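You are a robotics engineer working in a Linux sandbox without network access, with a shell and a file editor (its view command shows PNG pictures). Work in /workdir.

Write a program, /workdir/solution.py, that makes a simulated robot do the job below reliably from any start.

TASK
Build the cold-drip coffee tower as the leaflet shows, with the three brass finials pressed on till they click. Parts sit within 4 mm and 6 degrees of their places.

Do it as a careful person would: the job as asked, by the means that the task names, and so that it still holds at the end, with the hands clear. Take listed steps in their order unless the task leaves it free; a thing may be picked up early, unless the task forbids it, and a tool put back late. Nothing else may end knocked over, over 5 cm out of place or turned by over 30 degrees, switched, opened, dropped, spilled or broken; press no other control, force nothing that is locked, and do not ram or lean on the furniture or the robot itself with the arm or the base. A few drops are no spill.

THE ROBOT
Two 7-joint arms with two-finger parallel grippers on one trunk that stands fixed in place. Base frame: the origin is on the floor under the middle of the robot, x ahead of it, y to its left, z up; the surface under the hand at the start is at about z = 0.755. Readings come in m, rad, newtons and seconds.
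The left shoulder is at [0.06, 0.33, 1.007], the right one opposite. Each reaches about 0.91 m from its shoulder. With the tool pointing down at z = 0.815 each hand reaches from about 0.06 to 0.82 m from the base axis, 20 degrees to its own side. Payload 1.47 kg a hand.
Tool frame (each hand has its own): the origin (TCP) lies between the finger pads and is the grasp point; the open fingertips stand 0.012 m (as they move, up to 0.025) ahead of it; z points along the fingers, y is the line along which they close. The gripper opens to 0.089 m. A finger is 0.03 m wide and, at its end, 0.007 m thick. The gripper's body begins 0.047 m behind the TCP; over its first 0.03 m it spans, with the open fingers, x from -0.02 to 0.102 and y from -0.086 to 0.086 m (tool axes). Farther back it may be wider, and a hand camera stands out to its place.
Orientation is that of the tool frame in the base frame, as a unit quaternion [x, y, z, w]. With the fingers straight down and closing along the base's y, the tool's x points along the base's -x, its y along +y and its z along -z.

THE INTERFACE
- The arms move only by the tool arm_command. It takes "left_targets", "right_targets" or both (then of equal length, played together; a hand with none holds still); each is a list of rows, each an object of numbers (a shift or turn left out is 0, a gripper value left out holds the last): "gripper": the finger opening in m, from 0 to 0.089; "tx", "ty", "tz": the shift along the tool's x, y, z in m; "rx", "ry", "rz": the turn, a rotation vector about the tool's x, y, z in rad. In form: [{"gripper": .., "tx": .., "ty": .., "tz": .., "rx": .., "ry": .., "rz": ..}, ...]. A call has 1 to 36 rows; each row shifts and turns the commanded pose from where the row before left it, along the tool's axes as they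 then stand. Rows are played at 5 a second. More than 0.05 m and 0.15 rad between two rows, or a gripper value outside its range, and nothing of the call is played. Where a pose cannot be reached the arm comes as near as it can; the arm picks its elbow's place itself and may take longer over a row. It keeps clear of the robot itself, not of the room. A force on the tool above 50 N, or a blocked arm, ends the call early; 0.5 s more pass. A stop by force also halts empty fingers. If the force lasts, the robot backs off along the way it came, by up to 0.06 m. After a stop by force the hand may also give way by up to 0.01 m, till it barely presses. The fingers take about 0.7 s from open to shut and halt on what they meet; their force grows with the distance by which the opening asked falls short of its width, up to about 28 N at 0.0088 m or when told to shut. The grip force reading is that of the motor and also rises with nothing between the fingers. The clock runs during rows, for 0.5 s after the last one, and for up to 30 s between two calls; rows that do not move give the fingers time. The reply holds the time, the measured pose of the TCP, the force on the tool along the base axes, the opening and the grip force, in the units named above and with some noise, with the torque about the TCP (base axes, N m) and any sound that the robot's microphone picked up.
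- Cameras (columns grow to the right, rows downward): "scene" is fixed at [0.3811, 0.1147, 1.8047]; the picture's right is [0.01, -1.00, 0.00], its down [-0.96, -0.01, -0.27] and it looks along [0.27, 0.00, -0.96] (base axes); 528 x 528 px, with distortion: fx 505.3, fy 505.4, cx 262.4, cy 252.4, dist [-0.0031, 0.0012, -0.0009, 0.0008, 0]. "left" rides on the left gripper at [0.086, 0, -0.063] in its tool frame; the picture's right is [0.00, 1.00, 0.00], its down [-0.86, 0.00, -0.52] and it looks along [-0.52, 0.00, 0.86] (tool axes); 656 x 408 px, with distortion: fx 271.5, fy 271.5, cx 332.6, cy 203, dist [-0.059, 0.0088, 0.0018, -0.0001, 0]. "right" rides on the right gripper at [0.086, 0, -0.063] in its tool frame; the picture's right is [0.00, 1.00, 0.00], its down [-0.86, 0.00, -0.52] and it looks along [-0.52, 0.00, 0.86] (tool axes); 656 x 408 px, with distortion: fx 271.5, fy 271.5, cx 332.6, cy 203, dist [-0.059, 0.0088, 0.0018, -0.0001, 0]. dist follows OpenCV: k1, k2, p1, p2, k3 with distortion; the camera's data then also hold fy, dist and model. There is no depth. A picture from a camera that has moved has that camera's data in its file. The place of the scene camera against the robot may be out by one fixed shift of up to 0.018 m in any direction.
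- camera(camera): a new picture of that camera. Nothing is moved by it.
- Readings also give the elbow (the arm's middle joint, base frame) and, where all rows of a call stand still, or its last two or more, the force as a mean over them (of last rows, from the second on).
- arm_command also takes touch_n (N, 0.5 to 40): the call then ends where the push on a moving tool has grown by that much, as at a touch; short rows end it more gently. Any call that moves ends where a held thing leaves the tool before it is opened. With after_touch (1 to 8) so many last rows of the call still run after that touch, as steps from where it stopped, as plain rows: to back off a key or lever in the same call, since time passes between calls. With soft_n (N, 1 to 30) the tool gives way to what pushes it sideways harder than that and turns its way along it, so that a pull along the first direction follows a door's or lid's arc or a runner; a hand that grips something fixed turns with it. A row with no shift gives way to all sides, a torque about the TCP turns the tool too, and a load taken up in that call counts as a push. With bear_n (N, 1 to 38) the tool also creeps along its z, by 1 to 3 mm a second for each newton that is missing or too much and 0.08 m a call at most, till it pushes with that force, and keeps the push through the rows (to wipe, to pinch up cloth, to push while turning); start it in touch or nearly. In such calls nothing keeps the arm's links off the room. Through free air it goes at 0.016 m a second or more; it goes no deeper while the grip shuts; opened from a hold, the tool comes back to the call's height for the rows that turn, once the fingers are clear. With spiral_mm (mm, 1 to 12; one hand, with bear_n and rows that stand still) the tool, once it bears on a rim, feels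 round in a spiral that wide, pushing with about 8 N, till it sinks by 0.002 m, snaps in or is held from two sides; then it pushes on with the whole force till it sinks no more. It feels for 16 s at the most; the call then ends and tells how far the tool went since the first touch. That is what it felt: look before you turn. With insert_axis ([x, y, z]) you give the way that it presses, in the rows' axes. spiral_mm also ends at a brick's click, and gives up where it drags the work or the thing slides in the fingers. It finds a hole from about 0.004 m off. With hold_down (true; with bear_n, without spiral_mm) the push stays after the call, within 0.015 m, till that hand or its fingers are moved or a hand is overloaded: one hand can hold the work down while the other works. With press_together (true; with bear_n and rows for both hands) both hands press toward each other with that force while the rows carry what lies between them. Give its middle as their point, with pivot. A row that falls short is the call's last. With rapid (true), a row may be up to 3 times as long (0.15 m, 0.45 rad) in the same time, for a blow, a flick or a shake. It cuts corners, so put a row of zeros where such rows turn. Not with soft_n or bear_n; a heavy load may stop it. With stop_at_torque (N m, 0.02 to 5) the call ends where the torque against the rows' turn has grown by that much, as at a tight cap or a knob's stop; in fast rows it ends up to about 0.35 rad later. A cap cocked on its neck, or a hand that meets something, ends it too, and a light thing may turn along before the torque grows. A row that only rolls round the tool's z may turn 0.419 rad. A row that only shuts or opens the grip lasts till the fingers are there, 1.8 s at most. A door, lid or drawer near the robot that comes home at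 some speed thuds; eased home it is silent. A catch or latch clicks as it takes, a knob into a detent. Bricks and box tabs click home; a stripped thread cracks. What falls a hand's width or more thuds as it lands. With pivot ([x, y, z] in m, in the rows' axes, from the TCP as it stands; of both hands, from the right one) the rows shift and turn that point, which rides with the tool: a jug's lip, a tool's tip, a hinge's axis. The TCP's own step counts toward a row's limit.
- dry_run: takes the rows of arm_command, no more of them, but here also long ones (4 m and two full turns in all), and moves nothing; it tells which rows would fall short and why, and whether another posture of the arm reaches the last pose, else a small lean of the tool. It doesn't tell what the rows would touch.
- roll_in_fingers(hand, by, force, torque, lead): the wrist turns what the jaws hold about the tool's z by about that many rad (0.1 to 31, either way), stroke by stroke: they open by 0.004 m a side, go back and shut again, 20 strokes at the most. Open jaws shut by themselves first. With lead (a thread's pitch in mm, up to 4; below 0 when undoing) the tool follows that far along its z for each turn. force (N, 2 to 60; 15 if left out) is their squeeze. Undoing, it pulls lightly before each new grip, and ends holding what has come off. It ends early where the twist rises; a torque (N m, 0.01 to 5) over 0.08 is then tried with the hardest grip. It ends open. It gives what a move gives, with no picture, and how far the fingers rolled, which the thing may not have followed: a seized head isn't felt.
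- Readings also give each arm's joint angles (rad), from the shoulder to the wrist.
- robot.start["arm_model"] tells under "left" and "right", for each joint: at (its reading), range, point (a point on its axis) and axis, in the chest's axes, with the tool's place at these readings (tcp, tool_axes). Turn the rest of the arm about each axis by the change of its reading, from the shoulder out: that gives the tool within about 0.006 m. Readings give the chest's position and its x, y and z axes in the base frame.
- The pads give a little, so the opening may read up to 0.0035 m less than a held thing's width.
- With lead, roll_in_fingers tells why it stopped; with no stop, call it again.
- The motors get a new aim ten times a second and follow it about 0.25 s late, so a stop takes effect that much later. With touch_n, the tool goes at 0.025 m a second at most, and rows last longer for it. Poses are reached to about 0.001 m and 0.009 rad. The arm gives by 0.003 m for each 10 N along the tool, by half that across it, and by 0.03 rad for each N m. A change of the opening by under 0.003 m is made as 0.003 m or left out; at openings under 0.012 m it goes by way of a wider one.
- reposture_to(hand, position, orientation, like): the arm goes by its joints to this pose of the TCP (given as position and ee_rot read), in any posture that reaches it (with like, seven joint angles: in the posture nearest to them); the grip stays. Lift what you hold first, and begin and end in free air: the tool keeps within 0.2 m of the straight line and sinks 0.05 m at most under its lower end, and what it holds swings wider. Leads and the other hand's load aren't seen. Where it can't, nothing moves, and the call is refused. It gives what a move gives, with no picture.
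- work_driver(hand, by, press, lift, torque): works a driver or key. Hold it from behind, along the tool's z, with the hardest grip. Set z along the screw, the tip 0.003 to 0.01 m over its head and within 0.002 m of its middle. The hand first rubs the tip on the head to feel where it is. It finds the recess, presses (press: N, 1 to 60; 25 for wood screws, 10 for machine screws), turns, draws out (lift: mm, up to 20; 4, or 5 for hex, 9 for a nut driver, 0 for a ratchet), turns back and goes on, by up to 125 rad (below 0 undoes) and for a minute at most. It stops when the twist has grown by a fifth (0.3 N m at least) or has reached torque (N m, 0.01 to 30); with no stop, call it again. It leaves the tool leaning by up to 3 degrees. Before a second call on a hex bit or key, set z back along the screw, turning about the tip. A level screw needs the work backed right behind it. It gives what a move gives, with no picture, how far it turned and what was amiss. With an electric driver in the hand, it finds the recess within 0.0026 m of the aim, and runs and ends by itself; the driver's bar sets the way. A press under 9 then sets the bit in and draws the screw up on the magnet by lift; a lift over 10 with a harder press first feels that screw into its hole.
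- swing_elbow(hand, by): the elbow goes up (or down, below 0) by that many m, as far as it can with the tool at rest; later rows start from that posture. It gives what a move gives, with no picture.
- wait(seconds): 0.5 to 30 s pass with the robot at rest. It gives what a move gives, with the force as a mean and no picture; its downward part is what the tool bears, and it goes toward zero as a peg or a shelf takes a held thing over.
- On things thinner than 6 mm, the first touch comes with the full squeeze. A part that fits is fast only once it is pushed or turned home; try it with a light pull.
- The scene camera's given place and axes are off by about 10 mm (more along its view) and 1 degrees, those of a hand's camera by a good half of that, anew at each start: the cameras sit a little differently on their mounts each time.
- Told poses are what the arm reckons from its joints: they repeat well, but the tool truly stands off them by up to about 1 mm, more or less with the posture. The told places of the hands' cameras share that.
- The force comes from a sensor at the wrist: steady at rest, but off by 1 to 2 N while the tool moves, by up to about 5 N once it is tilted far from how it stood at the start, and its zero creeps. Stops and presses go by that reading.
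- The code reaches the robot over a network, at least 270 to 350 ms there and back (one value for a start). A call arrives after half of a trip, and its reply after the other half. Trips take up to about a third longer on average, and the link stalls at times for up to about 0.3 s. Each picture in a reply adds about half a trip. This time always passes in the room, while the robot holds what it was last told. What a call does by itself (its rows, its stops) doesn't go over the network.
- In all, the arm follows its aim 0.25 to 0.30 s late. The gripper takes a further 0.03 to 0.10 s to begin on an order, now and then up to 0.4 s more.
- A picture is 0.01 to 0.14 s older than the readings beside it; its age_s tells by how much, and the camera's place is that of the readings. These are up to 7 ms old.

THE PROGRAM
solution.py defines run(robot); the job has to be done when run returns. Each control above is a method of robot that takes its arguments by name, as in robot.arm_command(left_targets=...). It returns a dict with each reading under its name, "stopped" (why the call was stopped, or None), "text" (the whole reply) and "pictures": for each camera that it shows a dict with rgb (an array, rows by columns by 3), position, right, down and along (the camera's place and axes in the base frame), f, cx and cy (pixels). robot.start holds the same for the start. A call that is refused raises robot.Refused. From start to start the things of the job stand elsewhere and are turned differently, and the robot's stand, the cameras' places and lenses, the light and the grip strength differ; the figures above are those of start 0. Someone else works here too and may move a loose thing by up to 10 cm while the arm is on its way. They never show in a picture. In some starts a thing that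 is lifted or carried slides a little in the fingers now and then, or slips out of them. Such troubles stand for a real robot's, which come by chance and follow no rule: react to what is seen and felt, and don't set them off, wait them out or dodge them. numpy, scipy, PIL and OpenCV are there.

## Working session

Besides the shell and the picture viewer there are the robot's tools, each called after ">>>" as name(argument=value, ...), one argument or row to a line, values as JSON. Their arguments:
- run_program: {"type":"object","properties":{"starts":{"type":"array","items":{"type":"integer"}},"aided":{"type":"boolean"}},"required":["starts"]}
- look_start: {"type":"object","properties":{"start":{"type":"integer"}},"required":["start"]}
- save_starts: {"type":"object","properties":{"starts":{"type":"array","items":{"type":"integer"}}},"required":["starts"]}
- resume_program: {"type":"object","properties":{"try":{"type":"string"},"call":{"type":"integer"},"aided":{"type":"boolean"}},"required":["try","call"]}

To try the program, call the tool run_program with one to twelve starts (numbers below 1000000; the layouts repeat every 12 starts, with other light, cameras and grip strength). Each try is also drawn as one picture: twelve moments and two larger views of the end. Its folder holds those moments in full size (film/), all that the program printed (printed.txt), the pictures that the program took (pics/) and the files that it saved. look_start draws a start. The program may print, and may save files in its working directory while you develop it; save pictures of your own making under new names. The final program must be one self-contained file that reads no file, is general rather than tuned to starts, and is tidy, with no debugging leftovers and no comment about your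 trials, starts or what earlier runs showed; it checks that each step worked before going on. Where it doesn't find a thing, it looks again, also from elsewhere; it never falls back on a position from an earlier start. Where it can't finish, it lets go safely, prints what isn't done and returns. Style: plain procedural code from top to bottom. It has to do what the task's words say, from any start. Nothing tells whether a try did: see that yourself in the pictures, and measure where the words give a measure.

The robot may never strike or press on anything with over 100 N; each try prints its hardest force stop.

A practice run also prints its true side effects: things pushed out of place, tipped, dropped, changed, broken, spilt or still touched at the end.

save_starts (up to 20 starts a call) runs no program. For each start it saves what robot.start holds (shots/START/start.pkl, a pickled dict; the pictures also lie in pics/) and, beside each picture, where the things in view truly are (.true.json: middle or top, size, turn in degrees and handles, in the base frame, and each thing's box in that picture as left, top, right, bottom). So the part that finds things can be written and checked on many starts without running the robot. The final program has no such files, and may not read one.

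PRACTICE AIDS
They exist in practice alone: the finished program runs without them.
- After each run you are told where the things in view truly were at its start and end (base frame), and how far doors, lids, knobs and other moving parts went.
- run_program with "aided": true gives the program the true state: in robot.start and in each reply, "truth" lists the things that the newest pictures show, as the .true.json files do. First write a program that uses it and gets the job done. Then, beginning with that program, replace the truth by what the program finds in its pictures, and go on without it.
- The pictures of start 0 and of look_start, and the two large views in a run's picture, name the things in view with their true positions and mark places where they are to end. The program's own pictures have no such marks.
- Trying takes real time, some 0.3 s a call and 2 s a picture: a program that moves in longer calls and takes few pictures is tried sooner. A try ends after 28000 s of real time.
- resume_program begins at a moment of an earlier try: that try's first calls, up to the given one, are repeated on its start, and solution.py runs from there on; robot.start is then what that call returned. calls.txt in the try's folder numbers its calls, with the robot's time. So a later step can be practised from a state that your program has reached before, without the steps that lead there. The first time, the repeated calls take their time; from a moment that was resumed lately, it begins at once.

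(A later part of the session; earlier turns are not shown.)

View /workdir/v/a.png

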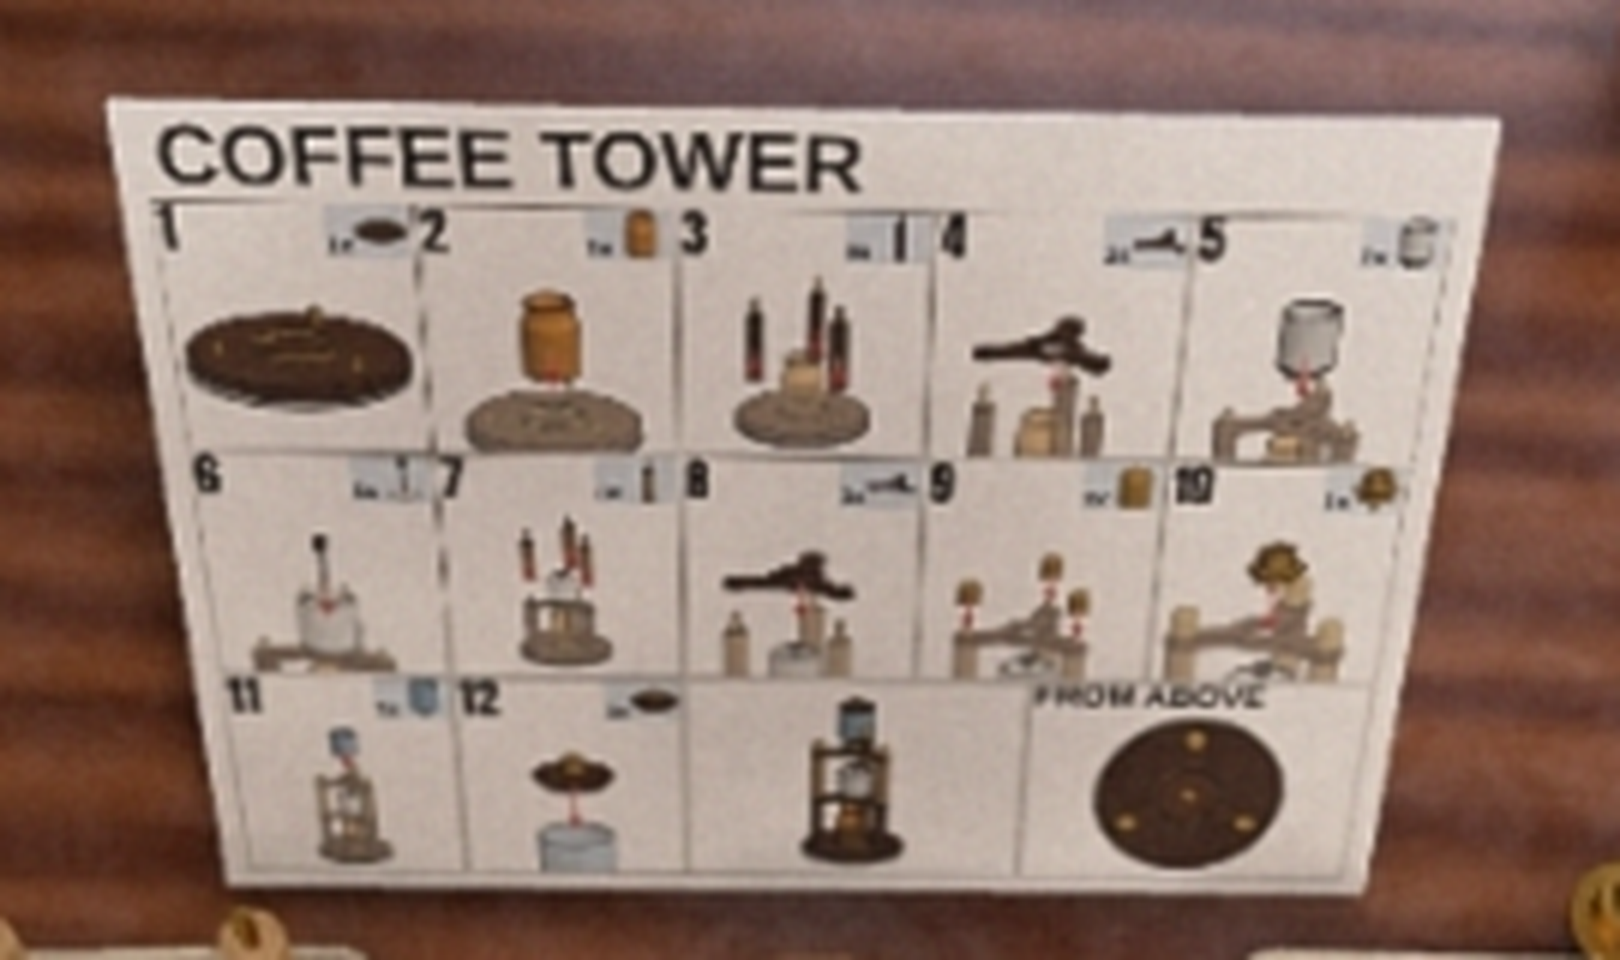

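View /workdir/v/b.png

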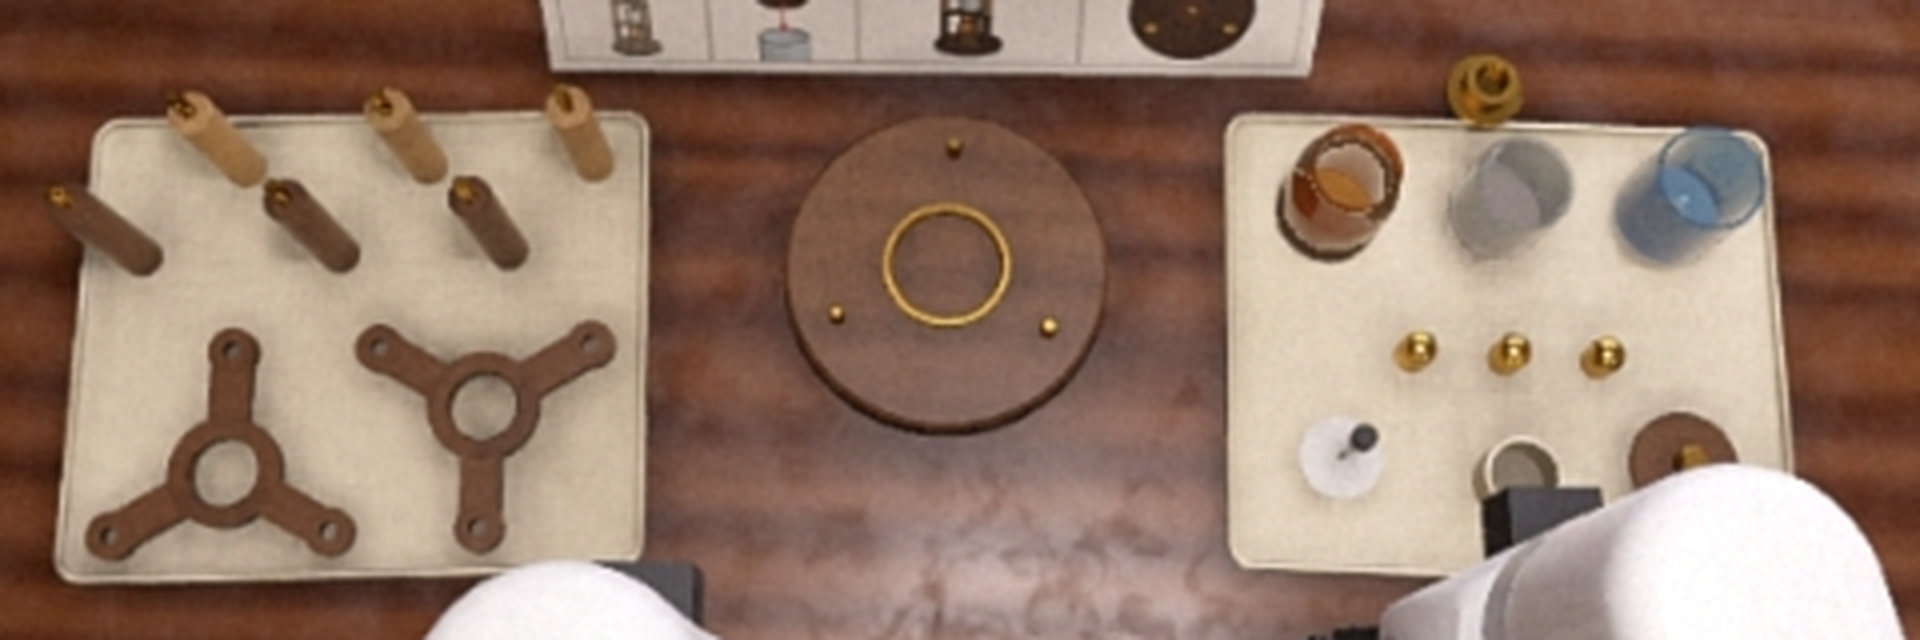

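View /workdir/v/c.png

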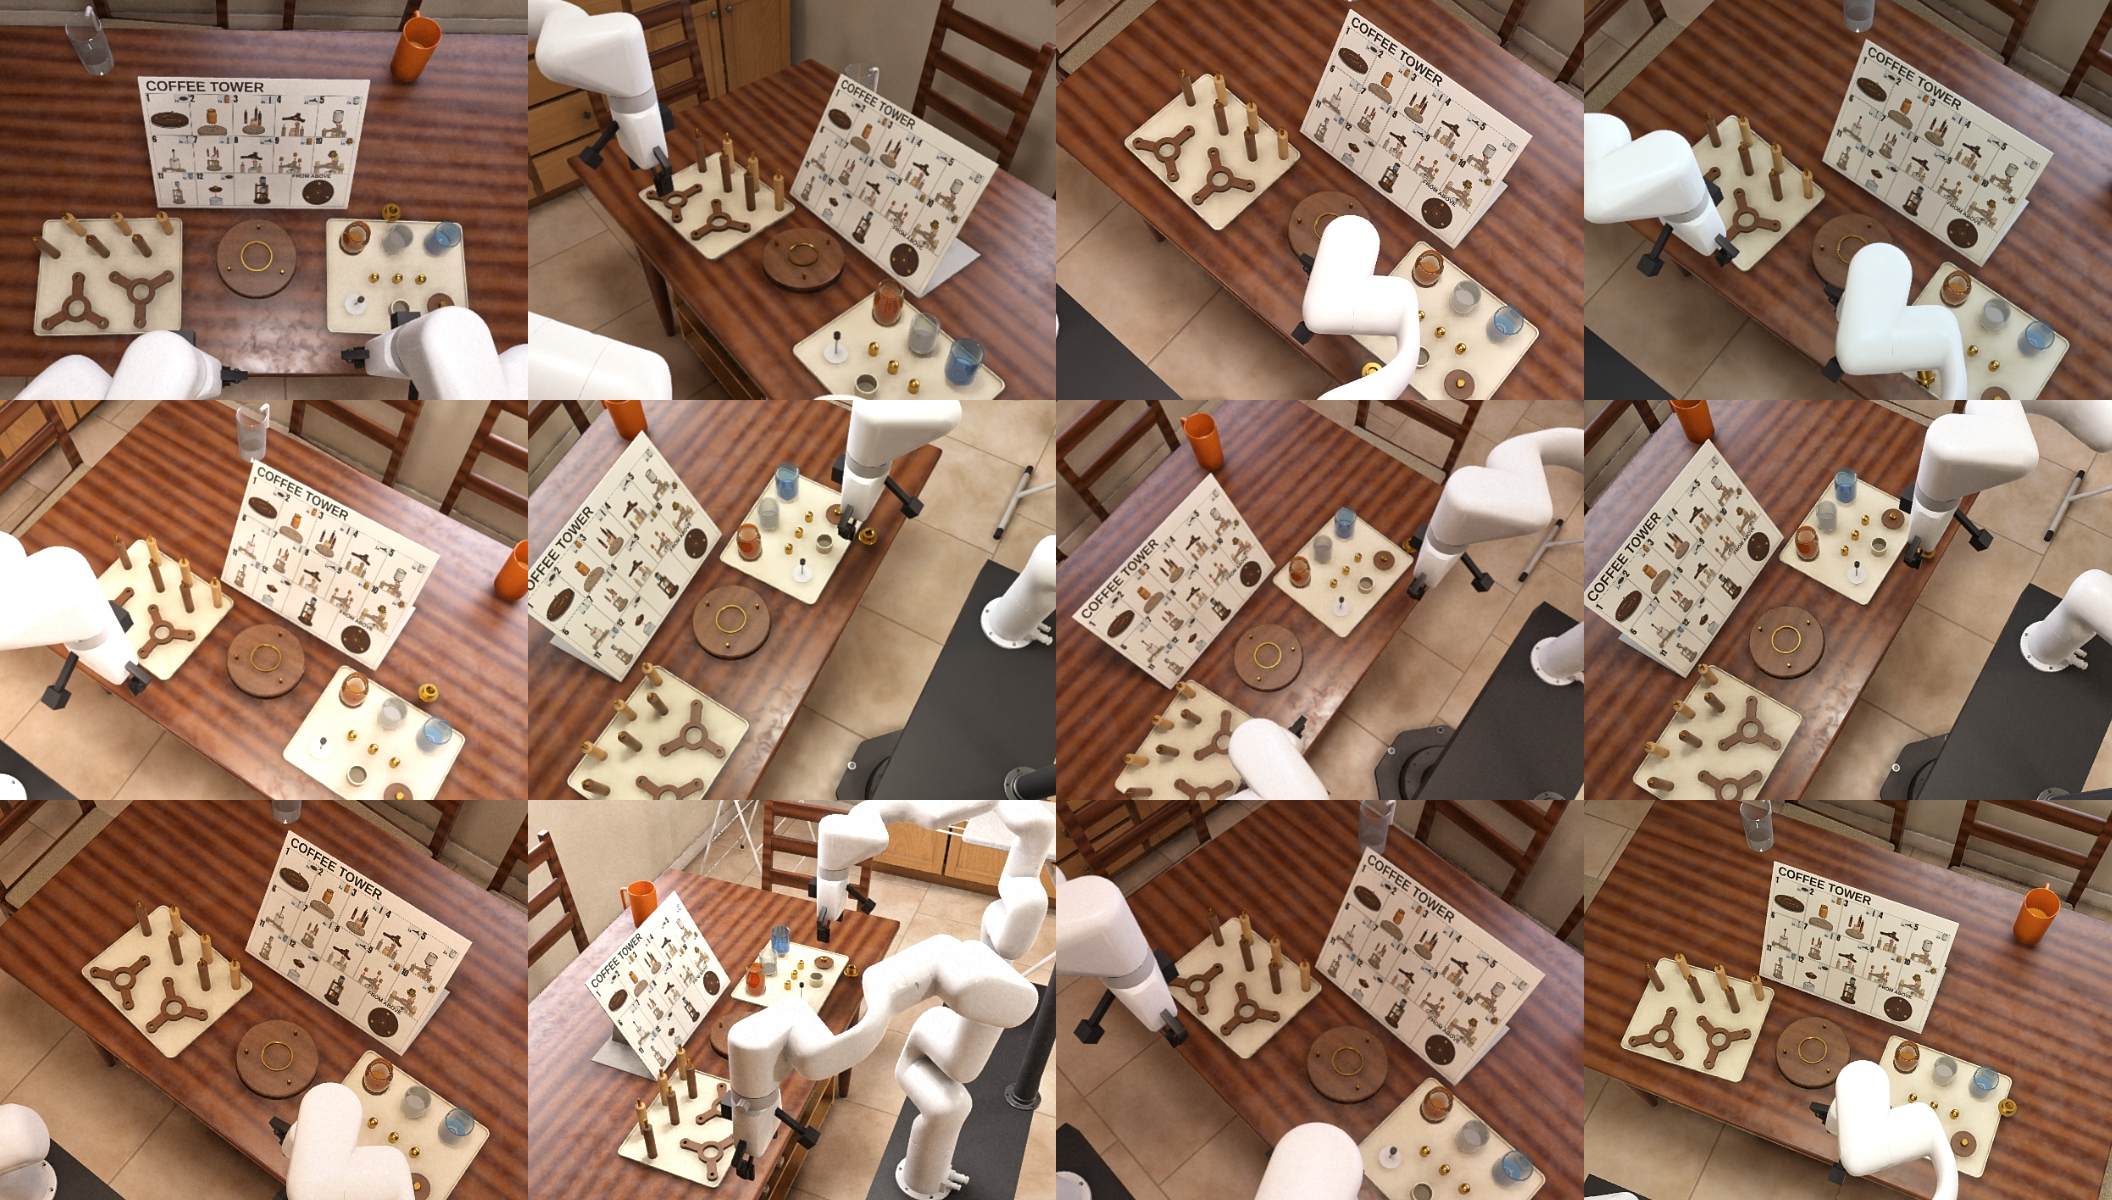

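```bash
cd /workdir; python3 -c "
import json,pickle
for i in range(12):
    s=pickle.load(open(f'shots/{i}/start.pkl','rb'))
    print('---',i,s['left_position'],s['left_ee_rot'],s['right_position'],s['right_ee_rot'],s['chest position'], s['pictures']['scene']['position'], s['pictures']['scene']['f'], s['pictures']['left']['f'])
    print(s['left_joint angles'],s['right_joint angles'])
    seen={}
    for c in ['scene','left','right']:
        for t in json.load(open(f'shots/{i}/pics/000_{c}.true.json'))['things']:
            seen[(t['name'],tuple(t['centre']))]=t
    for k in sorted(seen):
        t=seen[k]; print('  ',t['name'],t['centre'],t['size'],t['yaw'],t['foot_top_z'],{a:b for a,b in t.items() if a not in ('name','centre','size','yaw','foot_top_z','box','tilt')} or '')
"
```

```text
--- 0 [0.4195, 0.1951, 1.0412] [0.0, 1.0, 0.0, 0.0] [0.449, -0.1106, 1.0148] [0.0, 1.0, 0.0, -0.001] [-0.0001, 0.0001, 1.007] [0.3811 0.1147 1.8047] 505.3 271.5
[1.374, -0.511, -0.815, 2.136, -0.372, 1.388, -2.442] [0.56, -0.101, -0.045, 2.014, -0.005, 1.23, -2.625]
   amber carafe [0.713, -0.115, 0.801] [0.056, 0.056, 0.083] -92.0 [0.76, 0.843] 
   brass finial [0.634, -0.158, 0.773] [0.019, 0.019, 0.026] -92.0 [0.76, 0.786] 
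   ceramic filter [0.578, -0.116, 0.793] [0.044, 0.044, 0.066] -92.0 [0.76, 0.826] 
   coffee chamber [0.71, -0.205, 0.794] [0.052, 0.052, 0.068] -92.0 [0.76, 0.828] 
   dark post [0.684, 0.523, 0.822] [0.022, 0.022, 0.124] -89.0 [0.76, 0.884] 
   dark post [0.687, 0.418, 0.822] [0.022, 0.022, 0.124] -89.0 [0.76, 0.884] 
   dark post [0.689, 0.328, 0.822] [0.022, 0.022, 0.124] -89.0 [0.76, 0.884] 
   drip nozzle [0.779, -0.202, 0.775] [0.042, 0.041, 0.041] -89.0 [0.755, 0.796] 
   pale post [0.735, 0.472, 0.818] [0.022, 0.022, 0.116] -89.0 [0.76, 0.876] 
   pale post [0.737, 0.374, 0.818] [0.022, 0.022, 0.116] -89.0 [0.76, 0.876] 
   pale post [0.739, 0.284, 0.818] [0.022, 0.022, 0.116] -89.0 [0.76, 0.876] 
   reservoir lid [0.573, -0.296, 0.773] [0.058, 0.057, 0.027] -92.0 [0.76, 0.787] 
   tower base [0.677, 0.092, 0.775] [0.176, 0.172, 0.04] -93.0 [0.755, 0.795] 
   tower bracket [0.584, 0.466, 0.765] [0.135, 0.121, 0.01] -89.0 [0.76, 0.77] 
   tower bracket [0.611, 0.349, 0.765] [0.135, 0.121, 0.01] -29.0 [0.76, 0.77] 
   water reservoir [0.708, -0.295, 0.803] [0.056, 0.056, 0.086] -92.0 [0.76, 0.846] 
--- 1 [0.4478, 0.1157, 1.0187] [-0.001, 1.0, 0.001, 0.0] [0.3158, -0.6381, 1.0344] [0.0, 1.0, 0.0, 0.0] [-0.0001, 0.0, 1.0071] [ 0.1491 -0.674   1.6577] 572.6 271.5
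[0.473, -0.115, 0.031, 2.018, 0.003, 1.239, -2.637] [-0.838, -0.265, -0.037, 2.121, -0.01, 1.285, 2.272]
   amber carafe [0.71, -0.25, 0.801] [0.056, 0.056, 0.083] -90.0 [0.76, 0.843] 
   brass finial [0.632, -0.295, 0.773] [0.019, 0.019, 0.026] -90.0 [0.76, 0.786] 
   ceramic filter [0.575, -0.255, 0.793] [0.044, 0.044, 0.066] -90.0 [0.76, 0.826] 
   coffee chamber [0.71, -0.34, 0.794] [0.052, 0.052, 0.068] -90.0 [0.76, 0.828] 
   dark post [0.679, 0.369, 0.822] [0.022, 0.022, 0.124] -87.0 [0.76, 0.884] 
   dark post [0.685, 0.264, 0.822] [0.022, 0.022, 0.124] -87.0 [0.76, 0.884] 
   dark post [0.69, 0.174, 0.822] [0.022, 0.022, 0.124] -87.0 [0.76, 0.884] 
   drip nozzle [0.657, -0.498, 0.775] [0.042, 0.041, 0.041] -119.0 [0.755, 0.796] 
   pale post [0.731, 0.319, 0.818] [0.022, 0.022, 0.116] -87.0 [0.76, 0.876] 
   pale post [0.736, 0.222, 0.818] [0.022, 0.022, 0.116] -87.0 [0.76, 0.876] 
   pale post [0.742, 0.132, 0.818] [0.022, 0.022, 0.116] -87.0 [0.76, 0.876] 
   reservoir lid [0.575, -0.435, 0.773] [0.058, 0.057, 0.027] -90.0 [0.76, 0.787] 
   tower base [0.677, -0.034, 0.775] [0.176, 0.172, 0.04] -97.0 [0.755, 0.795] 
   tower bracket [0.58, 0.309, 0.765] [0.135, 0.121, 0.01] -87.0 [0.76, 0.77] 
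   tower bracket [0.611, 0.192, 0.765] [0.135, 0.121, 0.01] -27.0 [0.76, 0.77] 
   water reservoir [0.71, -0.43, 0.803] [0.056, 0.056, 0.086] -90.0 [0.76, 0.846] 
--- 2 [0.3514, 0.6046, 1.0511] [0.002, 1.0, 0.001, -0.001] [0.4368, -0.1539, 1.0237] [0.001, 1.0, 0.0, 0.0] [0.0, -0.0001, 1.007] [ 0.1511 -0.3382  2.158 ] 727.2 271.5
[-0.918, -0.271, 0.143, 2.075, 0.037, 1.333, 2.349] [1.45, -0.353, -0.883, 2.091, -0.281, 1.292, -2.461]
   amber carafe [0.66, -0.2, 0.801] [0.056, 0.056, 0.083] -90.0 [0.76, 0.843] 
   brass finial [0.582, -0.245, 0.773] [0.019, 0.019, 0.026] -90.0 [0.76, 0.786] 
   ceramic filter [0.525, -0.205, 0.793] [0.044, 0.044, 0.066] -90.0 [0.76, 0.826] 
   coffee chamber [0.66, -0.29, 0.794] [0.052, 0.052, 0.068] -90.0 [0.76, 0.828] 
   dark post [0.629, 0.244, 0.822] [0.022, 0.022, 0.124] -93.0 [0.76, 0.884] 
   dark post [0.635, 0.334, 0.822] [0.022, 0.022, 0.124] -93.0 [0.76, 0.884] 
   dark post [0.641, 0.439, 0.822] [0.022, 0.022, 0.124] -93.0 [0.76, 0.884] 
   drip nozzle [0.432, -0.247, 0.775] [0.042, 0.041, 0.041] 96.0 [0.755, 0.796] 
   pale post [0.676, 0.197, 0.818] [0.022, 0.022, 0.116] -93.0 [0.76, 0.876] 
   pale post [0.681, 0.287, 0.818] [0.022, 0.022, 0.116] -93.0 [0.76, 0.876] 
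   pale post [0.687, 0.384, 0.818] [0.022, 0.022, 0.116] -93.0 [0.76, 0.876] 
   reservoir lid [0.525, -0.385, 0.773] [0.058, 0.057, 0.027] -90.0 [0.76, 0.787] 
   tower base [0.606, 0.007, 0.775] [0.176, 0.172, 0.04] -91.0 [0.755, 0.795] 
   tower bracket [0.536, 0.391, 0.765] [0.135, 0.121, 0.01] -93.0 [0.76, 0.77] 
   tower bracket [0.553, 0.272, 0.765] [0.135, 0.121, 0.01] -33.0 [0.76, 0.77] 
   water reservoir [0.66, -0.38, 0.803] [0.056, 0.056, 0.086] -90.0 [0.76, 0.846] 
--- 3 [0.3774, 0.1043, 1.0821] [0.0, 1.0, 0.0, 0.0] [0.4153, -0.2045, 1.0825] [-0.001, 1.0, -0.001, 0.001] [-0.0, 0.0, 1.007] [ 0.1609 -0.3394  2.1116] 691.3 271.5
[0.894, -0.311, -0.23, 2.018, -0.072, 1.426, -2.457] [1.398, -0.553, -0.791, 2.037, -0.386, 1.517, -2.433]
   amber carafe [0.66, -0.25, 0.801] [0.056, 0.056, 0.083] -90.0 [0.76, 0.843] 
   brass finial [0.582, -0.295, 0.773] [0.019, 0.019, 0.026] -90.0 [0.76, 0.786] 
   ceramic filter [0.525, -0.255, 0.793] [0.044, 0.044, 0.066] -90.0 [0.76, 0.826] 
   coffee chamber [0.66, -0.34, 0.794] [0.052, 0.052, 0.068] -90.0 [0.76, 0.828] 
   dark post [0.621, 0.179, 0.822] [0.022, 0.022, 0.124] -96.0 [0.76, 0.884] 
   dark post [0.631, 0.268, 0.822] [0.022, 0.022, 0.124] -96.0 [0.76, 0.884] 
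   dark post [0.642, 0.373, 0.822] [0.022, 0.022, 0.124] -96.0 [0.76, 0.884] 
   drip nozzle [0.48, -0.302, 0.778] [0.042, 0.041, 0.041] -70.0 [0.742, 0.813] 
   pale post [0.665, 0.129, 0.818] [0.022, 0.022, 0.116] -96.0 [0.76, 0.876] 
   pale post [0.675, 0.218, 0.818] [0.022, 0.022, 0.116] -96.0 [0.76, 0.876] 
   pale post [0.685, 0.315, 0.818] [0.022, 0.022, 0.116] -96.0 [0.76, 0.876] 
   reservoir lid [0.525, -0.435, 0.773] [0.058, 0.057, 0.027] -90.0 [0.76, 0.787] 
   tower base [0.611, -0.031, 0.775] [0.176, 0.172, 0.04] -86.0 [0.755, 0.795] 
   tower bracket [0.535, 0.33, 0.765] [0.135, 0.121, 0.01] -96.0 [0.76, 0.77] 
   tower bracket [0.546, 0.21, 0.765] [0.135, 0.121, 0.01] -36.0 [0.76, 0.77] 
   water reservoir [0.66, -0.43, 0.803] [0.056, 0.056, 0.086] -90.0 [0.76, 0.846] 
--- 4 [0.3597, 0.155, 1.0998] [-0.001, 1.0, 0.0, 0.0] [0.4529, -0.6651, 1.0037] [0.0, 1.0, 0.0, 0.0] [-0.0002, -0.0, 1.0072] [ 0.2    -0.2187  1.8957] 559.5 271.5
[1.061, -0.485, -0.398, 2.077, -0.182, 1.517, -2.424] [-0.651, 0.134, -0.059, 1.772, 0.009, 1.236, 2.429]
   amber carafe [0.66, -0.15, 0.801] [0.056, 0.056, 0.083] -90.0 [0.76, 0.843] 
   brass finial [0.582, -0.195, 0.773] [0.019, 0.019, 0.026] -90.0 [0.76, 0.786] 
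   ceramic filter [0.525, -0.155, 0.793] [0.044, 0.044, 0.066] -90.0 [0.76, 0.826] 
   coffee chamber [0.66, -0.24, 0.794] [0.052, 0.052, 0.068] -90.0 [0.76, 0.828] 
   dark post [0.636, 0.27, 0.822] [0.022, 0.022, 0.124] -93.0 [0.76, 0.884] 
   dark post [0.641, 0.36, 0.822] [0.022, 0.022, 0.124] -93.0 [0.76, 0.884] 
   dark post [0.646, 0.465, 0.822] [0.022, 0.022, 0.124] -93.0 [0.76, 0.884] 
   drip nozzle [0.752, -0.282, 0.775] [0.042, 0.041, 0.041] -50.0 [0.755, 0.796] 
   pale post [0.683, 0.223, 0.818] [0.022, 0.022, 0.116] -93.0 [0.76, 0.876] 
   pale post [0.688, 0.313, 0.818] [0.022, 0.022, 0.116] -93.0 [0.76, 0.876] 
   pale post [0.692, 0.41, 0.818] [0.022, 0.022, 0.116] -93.0 [0.76, 0.876] 
   reservoir lid [0.525, -0.335, 0.773] [0.058, 0.057, 0.027] -90.0 [0.76, 0.787] 
   tower base [0.625, 0.049, 0.775] [0.176, 0.172, 0.04] -86.0 [0.755, 0.795] 
   tower bracket [0.542, 0.416, 0.765] [0.135, 0.121, 0.01] -93.0 [0.76, 0.77] 
   tower bracket [0.56, 0.297, 0.765] [0.135, 0.121, 0.01] -33.0 [0.76, 0.77] 
   water reservoir [0.66, -0.33, 0.803] [0.056, 0.056, 0.086] -90.0 [0.76, 0.846] 
--- 5 [0.4578, 0.6591, 1.0637] [0.0, 1.0, 0.0, 0.0] [0.4324, -0.2423, 1.0179] [0.0, 1.0, 0.0, 0.0] [-0.0001, 0.0, 1.0068] [0.2446 0.3505 1.8934] 554.0 271.5
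[-0.463, 0.133, -0.248, 1.609, 0.033, 1.405, 2.428] [1.618, -0.82, -1.018, 2.169, -0.674, 1.504, -2.306]
   amber carafe [0.66, -0.2, 0.801] [0.056, 0.056, 0.083] -90.0 [0.76, 0.843] 
   brass finial [0.582, -0.245, 0.773] [0.019, 0.019, 0.026] -90.0 [0.76, 0.786] 
   ceramic filter [0.525, -0.205, 0.793] [0.044, 0.044, 0.066] -90.0 [0.76, 0.826] 
   coffee chamber [0.66, -0.29, 0.794] [0.052, 0.052, 0.068] -90.0 [0.76, 0.828] 
   dark post [0.628, 0.22, 0.822] [0.022, 0.022, 0.124] -94.0 [0.76, 0.884] 
   dark post [0.634, 0.309, 0.822] [0.022, 0.022, 0.124] -94.0 [0.76, 0.884] 
   dark post [0.64, 0.414, 0.822] [0.022, 0.022, 0.124] -94.0 [0.76, 0.884] 
   drip nozzle [0.433, -0.358, 0.775] [0.042, 0.041, 0.041] 149.0 [0.755, 0.796] 
   pale post [0.674, 0.172, 0.818] [0.022, 0.022, 0.116] -94.0 [0.76, 0.876] 
   pale post [0.68, 0.261, 0.818] [0.022, 0.022, 0.116] -94.0 [0.76, 0.876] 
   pale post [0.686, 0.359, 0.818] [0.022, 0.022, 0.116] -94.0 [0.76, 0.876] 
   reservoir lid [0.525, -0.385, 0.773] [0.058, 0.057, 0.027] -90.0 [0.76, 0.787] 
   tower base [0.605, -0.023, 0.775] [0.176, 0.172, 0.04] -95.0 [0.755, 0.795] 
   tower bracket [0.536, 0.367, 0.765] [0.135, 0.121, 0.01] -94.0 [0.76, 0.77] 
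   tower bracket [0.552, 0.247, 0.765] [0.135, 0.121, 0.01] -34.0 [0.76, 0.77] 
   water reservoir [0.66, -0.38, 0.803] [0.056, 0.056, 0.086] -90.0 [0.76, 0.846] 
--- 6 [0.4503, 0.2865, 1.0133] [0.0, 1.0, 0.0, 0.0] [0.4282, -0.1756, 1.0354] [0.0, 1.0, 0.0, 0.0] [-0.0001, -0.0, 1.0069] [0.3543 0.2673 1.8321] 448.0 271.5
[1.297, -0.571, -0.965, 2.175, -0.475, 1.344, -2.613] [1.433, -0.45, -0.86, 2.11, -0.346, 1.351, -2.438]
   amber carafe [0.717, -0.119, 0.801] [0.056, 0.056, 0.083] -94.0 [0.76, 0.843] 
   brass finial [0.636, -0.158, 0.773] [0.019, 0.019, 0.026] -94.0 [0.76, 0.786] 
   ceramic filter [0.582, -0.113, 0.793] [0.044, 0.044, 0.066] -94.0 [0.76, 0.826] 
   coffee chamber [0.711, -0.208, 0.794] [0.052, 0.052, 0.068] -94.0 [0.76, 0.828] 
   dark post [0.673, 0.523, 0.822] [0.022, 0.022, 0.124] -85.0 [0.76, 0.884] 
   dark post [0.683, 0.418, 0.822] [0.022, 0.022, 0.124] -85.0 [0.76, 0.884] 
   dark post [0.691, 0.328, 0.822] [0.022, 0.022, 0.124] -85.0 [0.76, 0.884] 
   drip nozzle [0.534, -0.368, 0.775] [0.042, 0.041, 0.041] -80.0 [0.755, 0.796] 
   pale post [0.727, 0.475, 0.818] [0.022, 0.022, 0.116] -85.0 [0.76, 0.876] 
   pale post [0.736, 0.378, 0.818] [0.022, 0.022, 0.116] -85.0 [0.76, 0.876] 
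   pale post [0.744, 0.288, 0.818] [0.022, 0.022, 0.116] -85.0 [0.76, 0.876] 
   reservoir lid [0.569, -0.293, 0.773] [0.058, 0.057, 0.027] -94.0 [0.76, 0.787] 
   tower base [0.65, 0.102, 0.775] [0.176, 0.172, 0.04] -100.0 [0.755, 0.795] 
   tower bracket [0.577, 0.46, 0.765] [0.135, 0.121, 0.01] -85.0 [0.76, 0.77] 
   tower bracket [0.611, 0.344, 0.765] [0.135, 0.121, 0.01] -25.0 [0.76, 0.77] 
   water reservoir [0.704, -0.298, 0.803] [0.056, 0.056, 0.086] -94.0 [0.76, 0.846] 
--- 7 [0.3816, 0.5681, 1.0665] [0.0, 1.0, 0.0, 0.0] [0.3921, -0.2459, 1.0609] [0.0, 1.0, 0.0, 0.0] [-0.0, 0.0001, 1.007] [0.2648 0.2513 1.8959] 526.0 271.5
[-0.822, -0.271, 0.159, 2.032, 0.044, 1.377, 2.466] [1.302, -0.714, -0.745, 2.187, -0.461, 1.525, -2.426]
   amber carafe [0.67, -0.254, 0.801] [0.056, 0.056, 0.083] -91.0 [0.76, 0.843] 
   brass finial [0.591, -0.298, 0.773] [0.019, 0.019, 0.026] -91.0 [0.76, 0.786] 
   ceramic filter [0.535, -0.257, 0.793] [0.044, 0.044, 0.066] -91.0 [0.76, 0.826] 
   coffee chamber [0.669, -0.344, 0.794] [0.052, 0.052, 0.068] -91.0 [0.76, 0.828] 
   dark post [0.634, 0.373, 0.822] [0.022, 0.022, 0.124] -90.0 [0.76, 0.884] 
   dark post [0.635, 0.268, 0.822] [0.022, 0.022, 0.124] -90.0 [0.76, 0.884] 
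   dark post [0.636, 0.178, 0.822] [0.022, 0.022, 0.124] -90.0 [0.76, 0.884] 
   drip nozzle [0.417, -0.395, 0.775] [0.042, 0.041, 0.041] -124.0 [0.755, 0.796] 
   pale post [0.684, 0.321, 0.818] [0.022, 0.022, 0.116] -90.0 [0.76, 0.876] 
   pale post [0.685, 0.133, 0.818] [0.022, 0.022, 0.116] -90.0 [0.76, 0.876] 
   pale post [0.685, 0.223, 0.818] [0.022, 0.022, 0.116] -90.0 [0.76, 0.876] 
   reservoir lid [0.532, -0.437, 0.773] [0.058, 0.057, 0.027] -91.0 [0.76, 0.787] 
   tower base [0.589, -0.027, 0.775] [0.176, 0.172, 0.04] -82.0 [0.755, 0.795] 
   tower bracket [0.533, 0.318, 0.765] [0.135, 0.121, 0.01] -90.0 [0.76, 0.77] 
   tower bracket [0.558, 0.2, 0.765] [0.135, 0.121, 0.01] -30.0 [0.76, 0.77] 
   water reservoir [0.667, -0.434, 0.803] [0.056, 0.056, 0.086] -91.0 [0.76, 0.846] 
--- 8 [0.3181, 0.6355, 1.066] [0.001, 1.0, 0.0, 0.0] [0.3684, -0.1327, 1.0883] [0.0, 1.0, 0.001, 0.0] [0.0001, 0.0001, 1.007] [ 0.1367 -0.2217  2.1312] 715.0 271.5
[-1.007, -0.269, 0.12, 2.033, 0.033, 1.377, 2.243] [1.044, -0.414, -0.374, 2.066, -0.148, 1.464, -2.428]
   amber carafe [0.66, -0.1, 0.801] [0.056, 0.056, 0.083] -90.0 [0.76, 0.843] 
   brass finial [0.582, -0.145, 0.773] [0.019, 0.019, 0.026] -90.0 [0.76, 0.786] 
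   ceramic filter [0.525, -0.105, 0.793] [0.044, 0.044, 0.066] -90.0 [0.76, 0.826] 
   coffee chamber [0.66, -0.19, 0.794] [0.052, 0.052, 0.068] -90.0 [0.76, 0.828] 
   dark post [0.619, 0.322, 0.822] [0.022, 0.022, 0.124] -97.0 [0.76, 0.884] 
   dark post [0.631, 0.411, 0.822] [0.022, 0.022, 0.124] -97.0 [0.76, 0.884] 
   dark post [0.644, 0.515, 0.822] [0.022, 0.022, 0.124] -97.0 [0.76, 0.884] 
   drip nozzle [0.451, -0.282, 0.775] [0.042, 0.041, 0.041] 38.0 [0.755, 0.796] 
   pale post [0.662, 0.271, 0.818] [0.022, 0.022, 0.116] -97.0 [0.76, 0.876] 
   pale post [0.673, 0.36, 0.818] [0.022, 0.022, 0.116] -97.0 [0.76, 0.876] 
   pale post [0.686, 0.457, 0.818] [0.022, 0.022, 0.116] -97.0 [0.76, 0.876] 
   reservoir lid [0.525, -0.285, 0.773] [0.058, 0.057, 0.027] -90.0 [0.76, 0.787] 
   tower base [0.576, 0.093, 0.775] [0.176, 0.172, 0.04] -90.0 [0.755, 0.795] 
   tower bracket [0.536, 0.475, 0.765] [0.135, 0.121, 0.01] -97.0 [0.76, 0.77] 
   tower bracket [0.545, 0.355, 0.765] [0.135, 0.121, 0.01] -37.0 [0.76, 0.77] 
   water reservoir [0.66, -0.28, 0.803] [0.056, 0.056, 0.086] -90.0 [0.76, 0.846] 
--- 9 [0.3181, 0.6364, 1.0772] [0.001, 1.0, 0.001, 0.0] [0.4517, -0.1009, 1.0312] [0.0, 1.0, 0.001, 0.0] [0.0, 0.0, 1.0069] [-0.0256  1.3255  2.0757] 727.2 271.5
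[-0.871, -0.265, 0.002, 2.0, -0.002, 1.405, 2.271] [0.452, -0.086, 0.072, 1.951, 0.009, 1.276, -2.618]
   amber carafe [0.66, -0.1, 0.801] [0.056, 0.056, 0.083] -90.0 [0.76, 0.843] 
   brass finial [0.582, -0.145, 0.773] [0.019, 0.019, 0.026] -90.0 [0.76, 0.786] 
   ceramic filter [0.525, -0.105, 0.793] [0.044, 0.044, 0.066] -90.0 [0.76, 0.826] 
   coffee chamber [0.66, -0.19, 0.794] [0.052, 0.052, 0.068] -90.0 [0.76, 0.828] 
   dark post [0.638, 0.32, 0.822] [0.022, 0.022, 0.124] -90.0 [0.76, 0.884] 
   dark post [0.638, 0.41, 0.822] [0.022, 0.022, 0.124] -90.0 [0.76, 0.884] 
   dark post [0.638, 0.515, 0.822] [0.022, 0.022, 0.124] -90.0 [0.76, 0.884] 
   drip nozzle [0.433, -0.262, 0.775] [0.042, 0.041, 0.041] 18.0 [0.755, 0.796] 
   pale post [0.687, 0.275, 0.818] [0.022, 0.022, 0.116] -90.0 [0.76, 0.876] 
   pale post [0.687, 0.365, 0.818] [0.022, 0.022, 0.116] -90.0 [0.76, 0.876] 
   pale post [0.687, 0.463, 0.818] [0.022, 0.022, 0.116] -90.0 [0.76, 0.876] 
   reservoir lid [0.525, -0.285, 0.773] [0.058, 0.057, 0.027] -90.0 [0.76, 0.787] 
   tower base [0.611, 0.088, 0.775] [0.176, 0.172, 0.04] -88.0 [0.755, 0.795] 
   tower bracket [0.536, 0.461, 0.765] [0.135, 0.121, 0.01] -90.0 [0.76, 0.77] 
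   tower bracket [0.56, 0.343, 0.765] [0.135, 0.121, 0.01] -30.0 [0.76, 0.77] 
   water reservoir [0.66, -0.28, 0.803] [0.056, 0.056, 0.086] -90.0 [0.76, 0.846] 
--- 10 [0.4155, 0.3189, 1.0616] [0.0, 1.0, -0.001, 0.0] [0.3856, -0.0726, 1.1019] [0.002, 1.0, 0.0, 0.001] [0.0001, 0.0001, 1.007] [ 0.3312 -0.1329  1.7722] 515.3 271.5
[1.34, -0.838, -0.873, 2.131, -0.606, 1.618, -2.508] [0.644, -0.209, 0.023, 1.876, 0.003, 1.473, -2.473]
   amber carafe [0.719, -0.063, 0.801] [0.056, 0.056, 0.083] -91.0 [0.76, 0.843] 
   brass finial [0.64, -0.107, 0.773] [0.019, 0.019, 0.026] -91.0 [0.76, 0.786] 
   ceramic filter [0.584, -0.066, 0.793] [0.044, 0.044, 0.066] -91.0 [0.76, 0.826] 
   coffee chamber [0.717, -0.153, 0.794] [0.052, 0.052, 0.068] -91.0 [0.76, 0.828] 
   dark post [0.68, 0.571, 0.822] [0.022, 0.022, 0.124] -88.0 [0.76, 0.884] 
   dark post [0.684, 0.466, 0.822] [0.022, 0.022, 0.124] -88.0 [0.76, 0.884] 
   dark post [0.688, 0.376, 0.822] [0.022, 0.022, 0.124] -88.0 [0.76, 0.884] 
   drip nozzle [0.499, -0.127, 0.775] [0.042, 0.041, 0.041] -155.0 [0.744, 0.806] 
   pale post [0.731, 0.521, 0.818] [0.022, 0.022, 0.116] -88.0 [0.76, 0.876] 
   pale post [0.735, 0.423, 0.818] [0.022, 0.022, 0.116] -88.0 [0.76, 0.876] 
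   pale post [0.739, 0.333, 0.818] [0.022, 0.022, 0.116] -88.0 [0.76, 0.876] 
   reservoir lid [0.58, -0.246, 0.773] [0.058, 0.057, 0.027] -91.0 [0.76, 0.787] 
   tower base [0.667, 0.132, 0.775] [0.176, 0.172, 0.04] -87.0 [0.755, 0.795] 
   tower bracket [0.58, 0.512, 0.765] [0.135, 0.121, 0.01] -88.0 [0.76, 0.77] 
   tower bracket [0.609, 0.395, 0.765] [0.135, 0.121, 0.01] -28.0 [0.76, 0.77] 
   water reservoir [0.715, -0.243, 0.803] [0.056, 0.056, 0.086] -91.0 [0.76, 0.846] 
--- 11 [0.3236, 0.6314, 1.1022] [0.0, 1.0, 0.0, -0.001] [0.3834, -0.0788, 1.0823] [-0.001, 1.0, -0.001, 0.0] [0.0001, -0.0, 1.007] [ 0.1278 -0.1399  2.1876] 665.7 271.5
[-0.529, -0.267, -0.272, 1.92, -0.073, 1.482, 2.356] [0.759, -0.234, -0.086, 1.957, -0.021, 1.419, -2.463]
   amber carafe [0.66, -0.1, 0.801] [0.056, 0.056, 0.083] -90.0 [0.76, 0.843] 
   brass finial [0.582, -0.145, 0.773] [0.019, 0.019, 0.026] -90.0 [0.76, 0.786] 
   ceramic filter [0.525, -0.105, 0.793] [0.044, 0.044, 0.066] -90.0 [0.76, 0.826] 
   coffee chamber [0.66, -0.19, 0.794] [0.052, 0.052, 0.068] -90.0 [0.76, 0.828] 
   dark post [0.623, 0.519, 0.822] [0.022, 0.022, 0.124] -86.0 [0.76, 0.884] 
   dark post [0.631, 0.414, 0.822] [0.022, 0.022, 0.124] -86.0 [0.76, 0.884] 
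   dark post [0.638, 0.324, 0.822] [0.022, 0.022, 0.124] -86.0 [0.76, 0.884] 
   drip nozzle [0.638, -0.351, 0.775] [0.042, 0.041, 0.041] 52.0 [0.755, 0.796] 
   pale post [0.676, 0.471, 0.818] [0.022, 0.022, 0.116] -86.0 [0.76, 0.876] 
   pale post [0.684, 0.373, 0.818] [0.022, 0.022, 0.116] -86.0 [0.76, 0.876] 
   pale post [0.691, 0.283, 0.818] [0.022, 0.022, 0.116] -86.0 [0.76, 0.876] 
   reservoir lid [0.525, -0.285, 0.773] [0.058, 0.057, 0.027] -90.0 [0.76, 0.787] 
   tower base [0.603, 0.109, 0.775] [0.176, 0.172, 0.04] -93.0 [0.755, 0.795] 
   tower bracket [0.526, 0.457, 0.765] [0.135, 0.121, 0.01] -86.0 [0.76, 0.77] 
   tower bracket [0.559, 0.341, 0.765] [0.135, 0.121, 0.01] -26.0 [0.76, 0.77] 
   water reservoir [0.66, -0.28, 0.803] [0.056, 0.056, 0.086] -90.0 [0.76, 0.846] 
```

>>> look_start(
  start=1,
)

```text
time: 0.0
left_position: [0.4478, 0.1157, 1.0187]
left_ee_rot: [-0.001, 1.0, 0.001, 0.0]
left_contact_force: [0.0, 0.0, 0.0]
left_moment: [0.0, 0.0, 0.0]
left_width: 0.0888
left_finger_force: 0.0
left_joint angles: [0.473, -0.115, 0.031, 2.018, 0.003, 1.239, -2.637]
left_elbow: [0.076, 0.3202, 1.304]
right_position: [0.3158, -0.6381, 1.0344]
right_ee_rot: [0.0, 1.0, 0.0, 0.0]
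right_contact_force: [0.0, 0.0, 0.0]
right_moment: [0.0, 0.0, 0.0]
right_width: 0.0888
right_finger_force: 0.0
right_joint angles: [-0.838, -0.265, -0.037, 2.121, -0.01, 1.285, 2.272]
right_elbow: [0.041, -0.3119, 1.304]
chest position: [-0.0001, 0.0, 1.0071]
chest axes: [[1.0, 0.0004, 0.0], [-0.0004, 1.0, 0.0], [0.0, 0.0, 1.0]]
pictures: runs/002_start1/pics/000_scene.png, runs/002_start1/pics/000_right.png, runs/002_start1/pics/000_left.png
```

View /workdir/runs/002_start1/pics/000_scene.png

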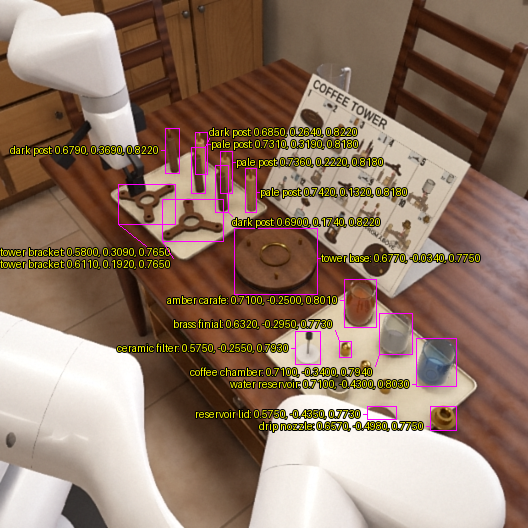

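```bash
cd /workdir; python3 -c "
from PIL import Image
import pickle
W=Image.new('RGB',(656*3,408*4))
for i in range(12):
    W.paste(Image.fromarray(pickle.load(open(f'shots/{i}/start.pkl','rb'))['pictures']['right']['rgb']),((i%3)*656,(i//3)*408))
W.save('v/c.png')
"; ls -R runs
```

```text
runs:
002_start1

runs/002_start1:
pics

runs/002_start1/pics:
000_left.json
000_left.png
000_right.json
000_right.png
000_scene.json
000_scene.png
```

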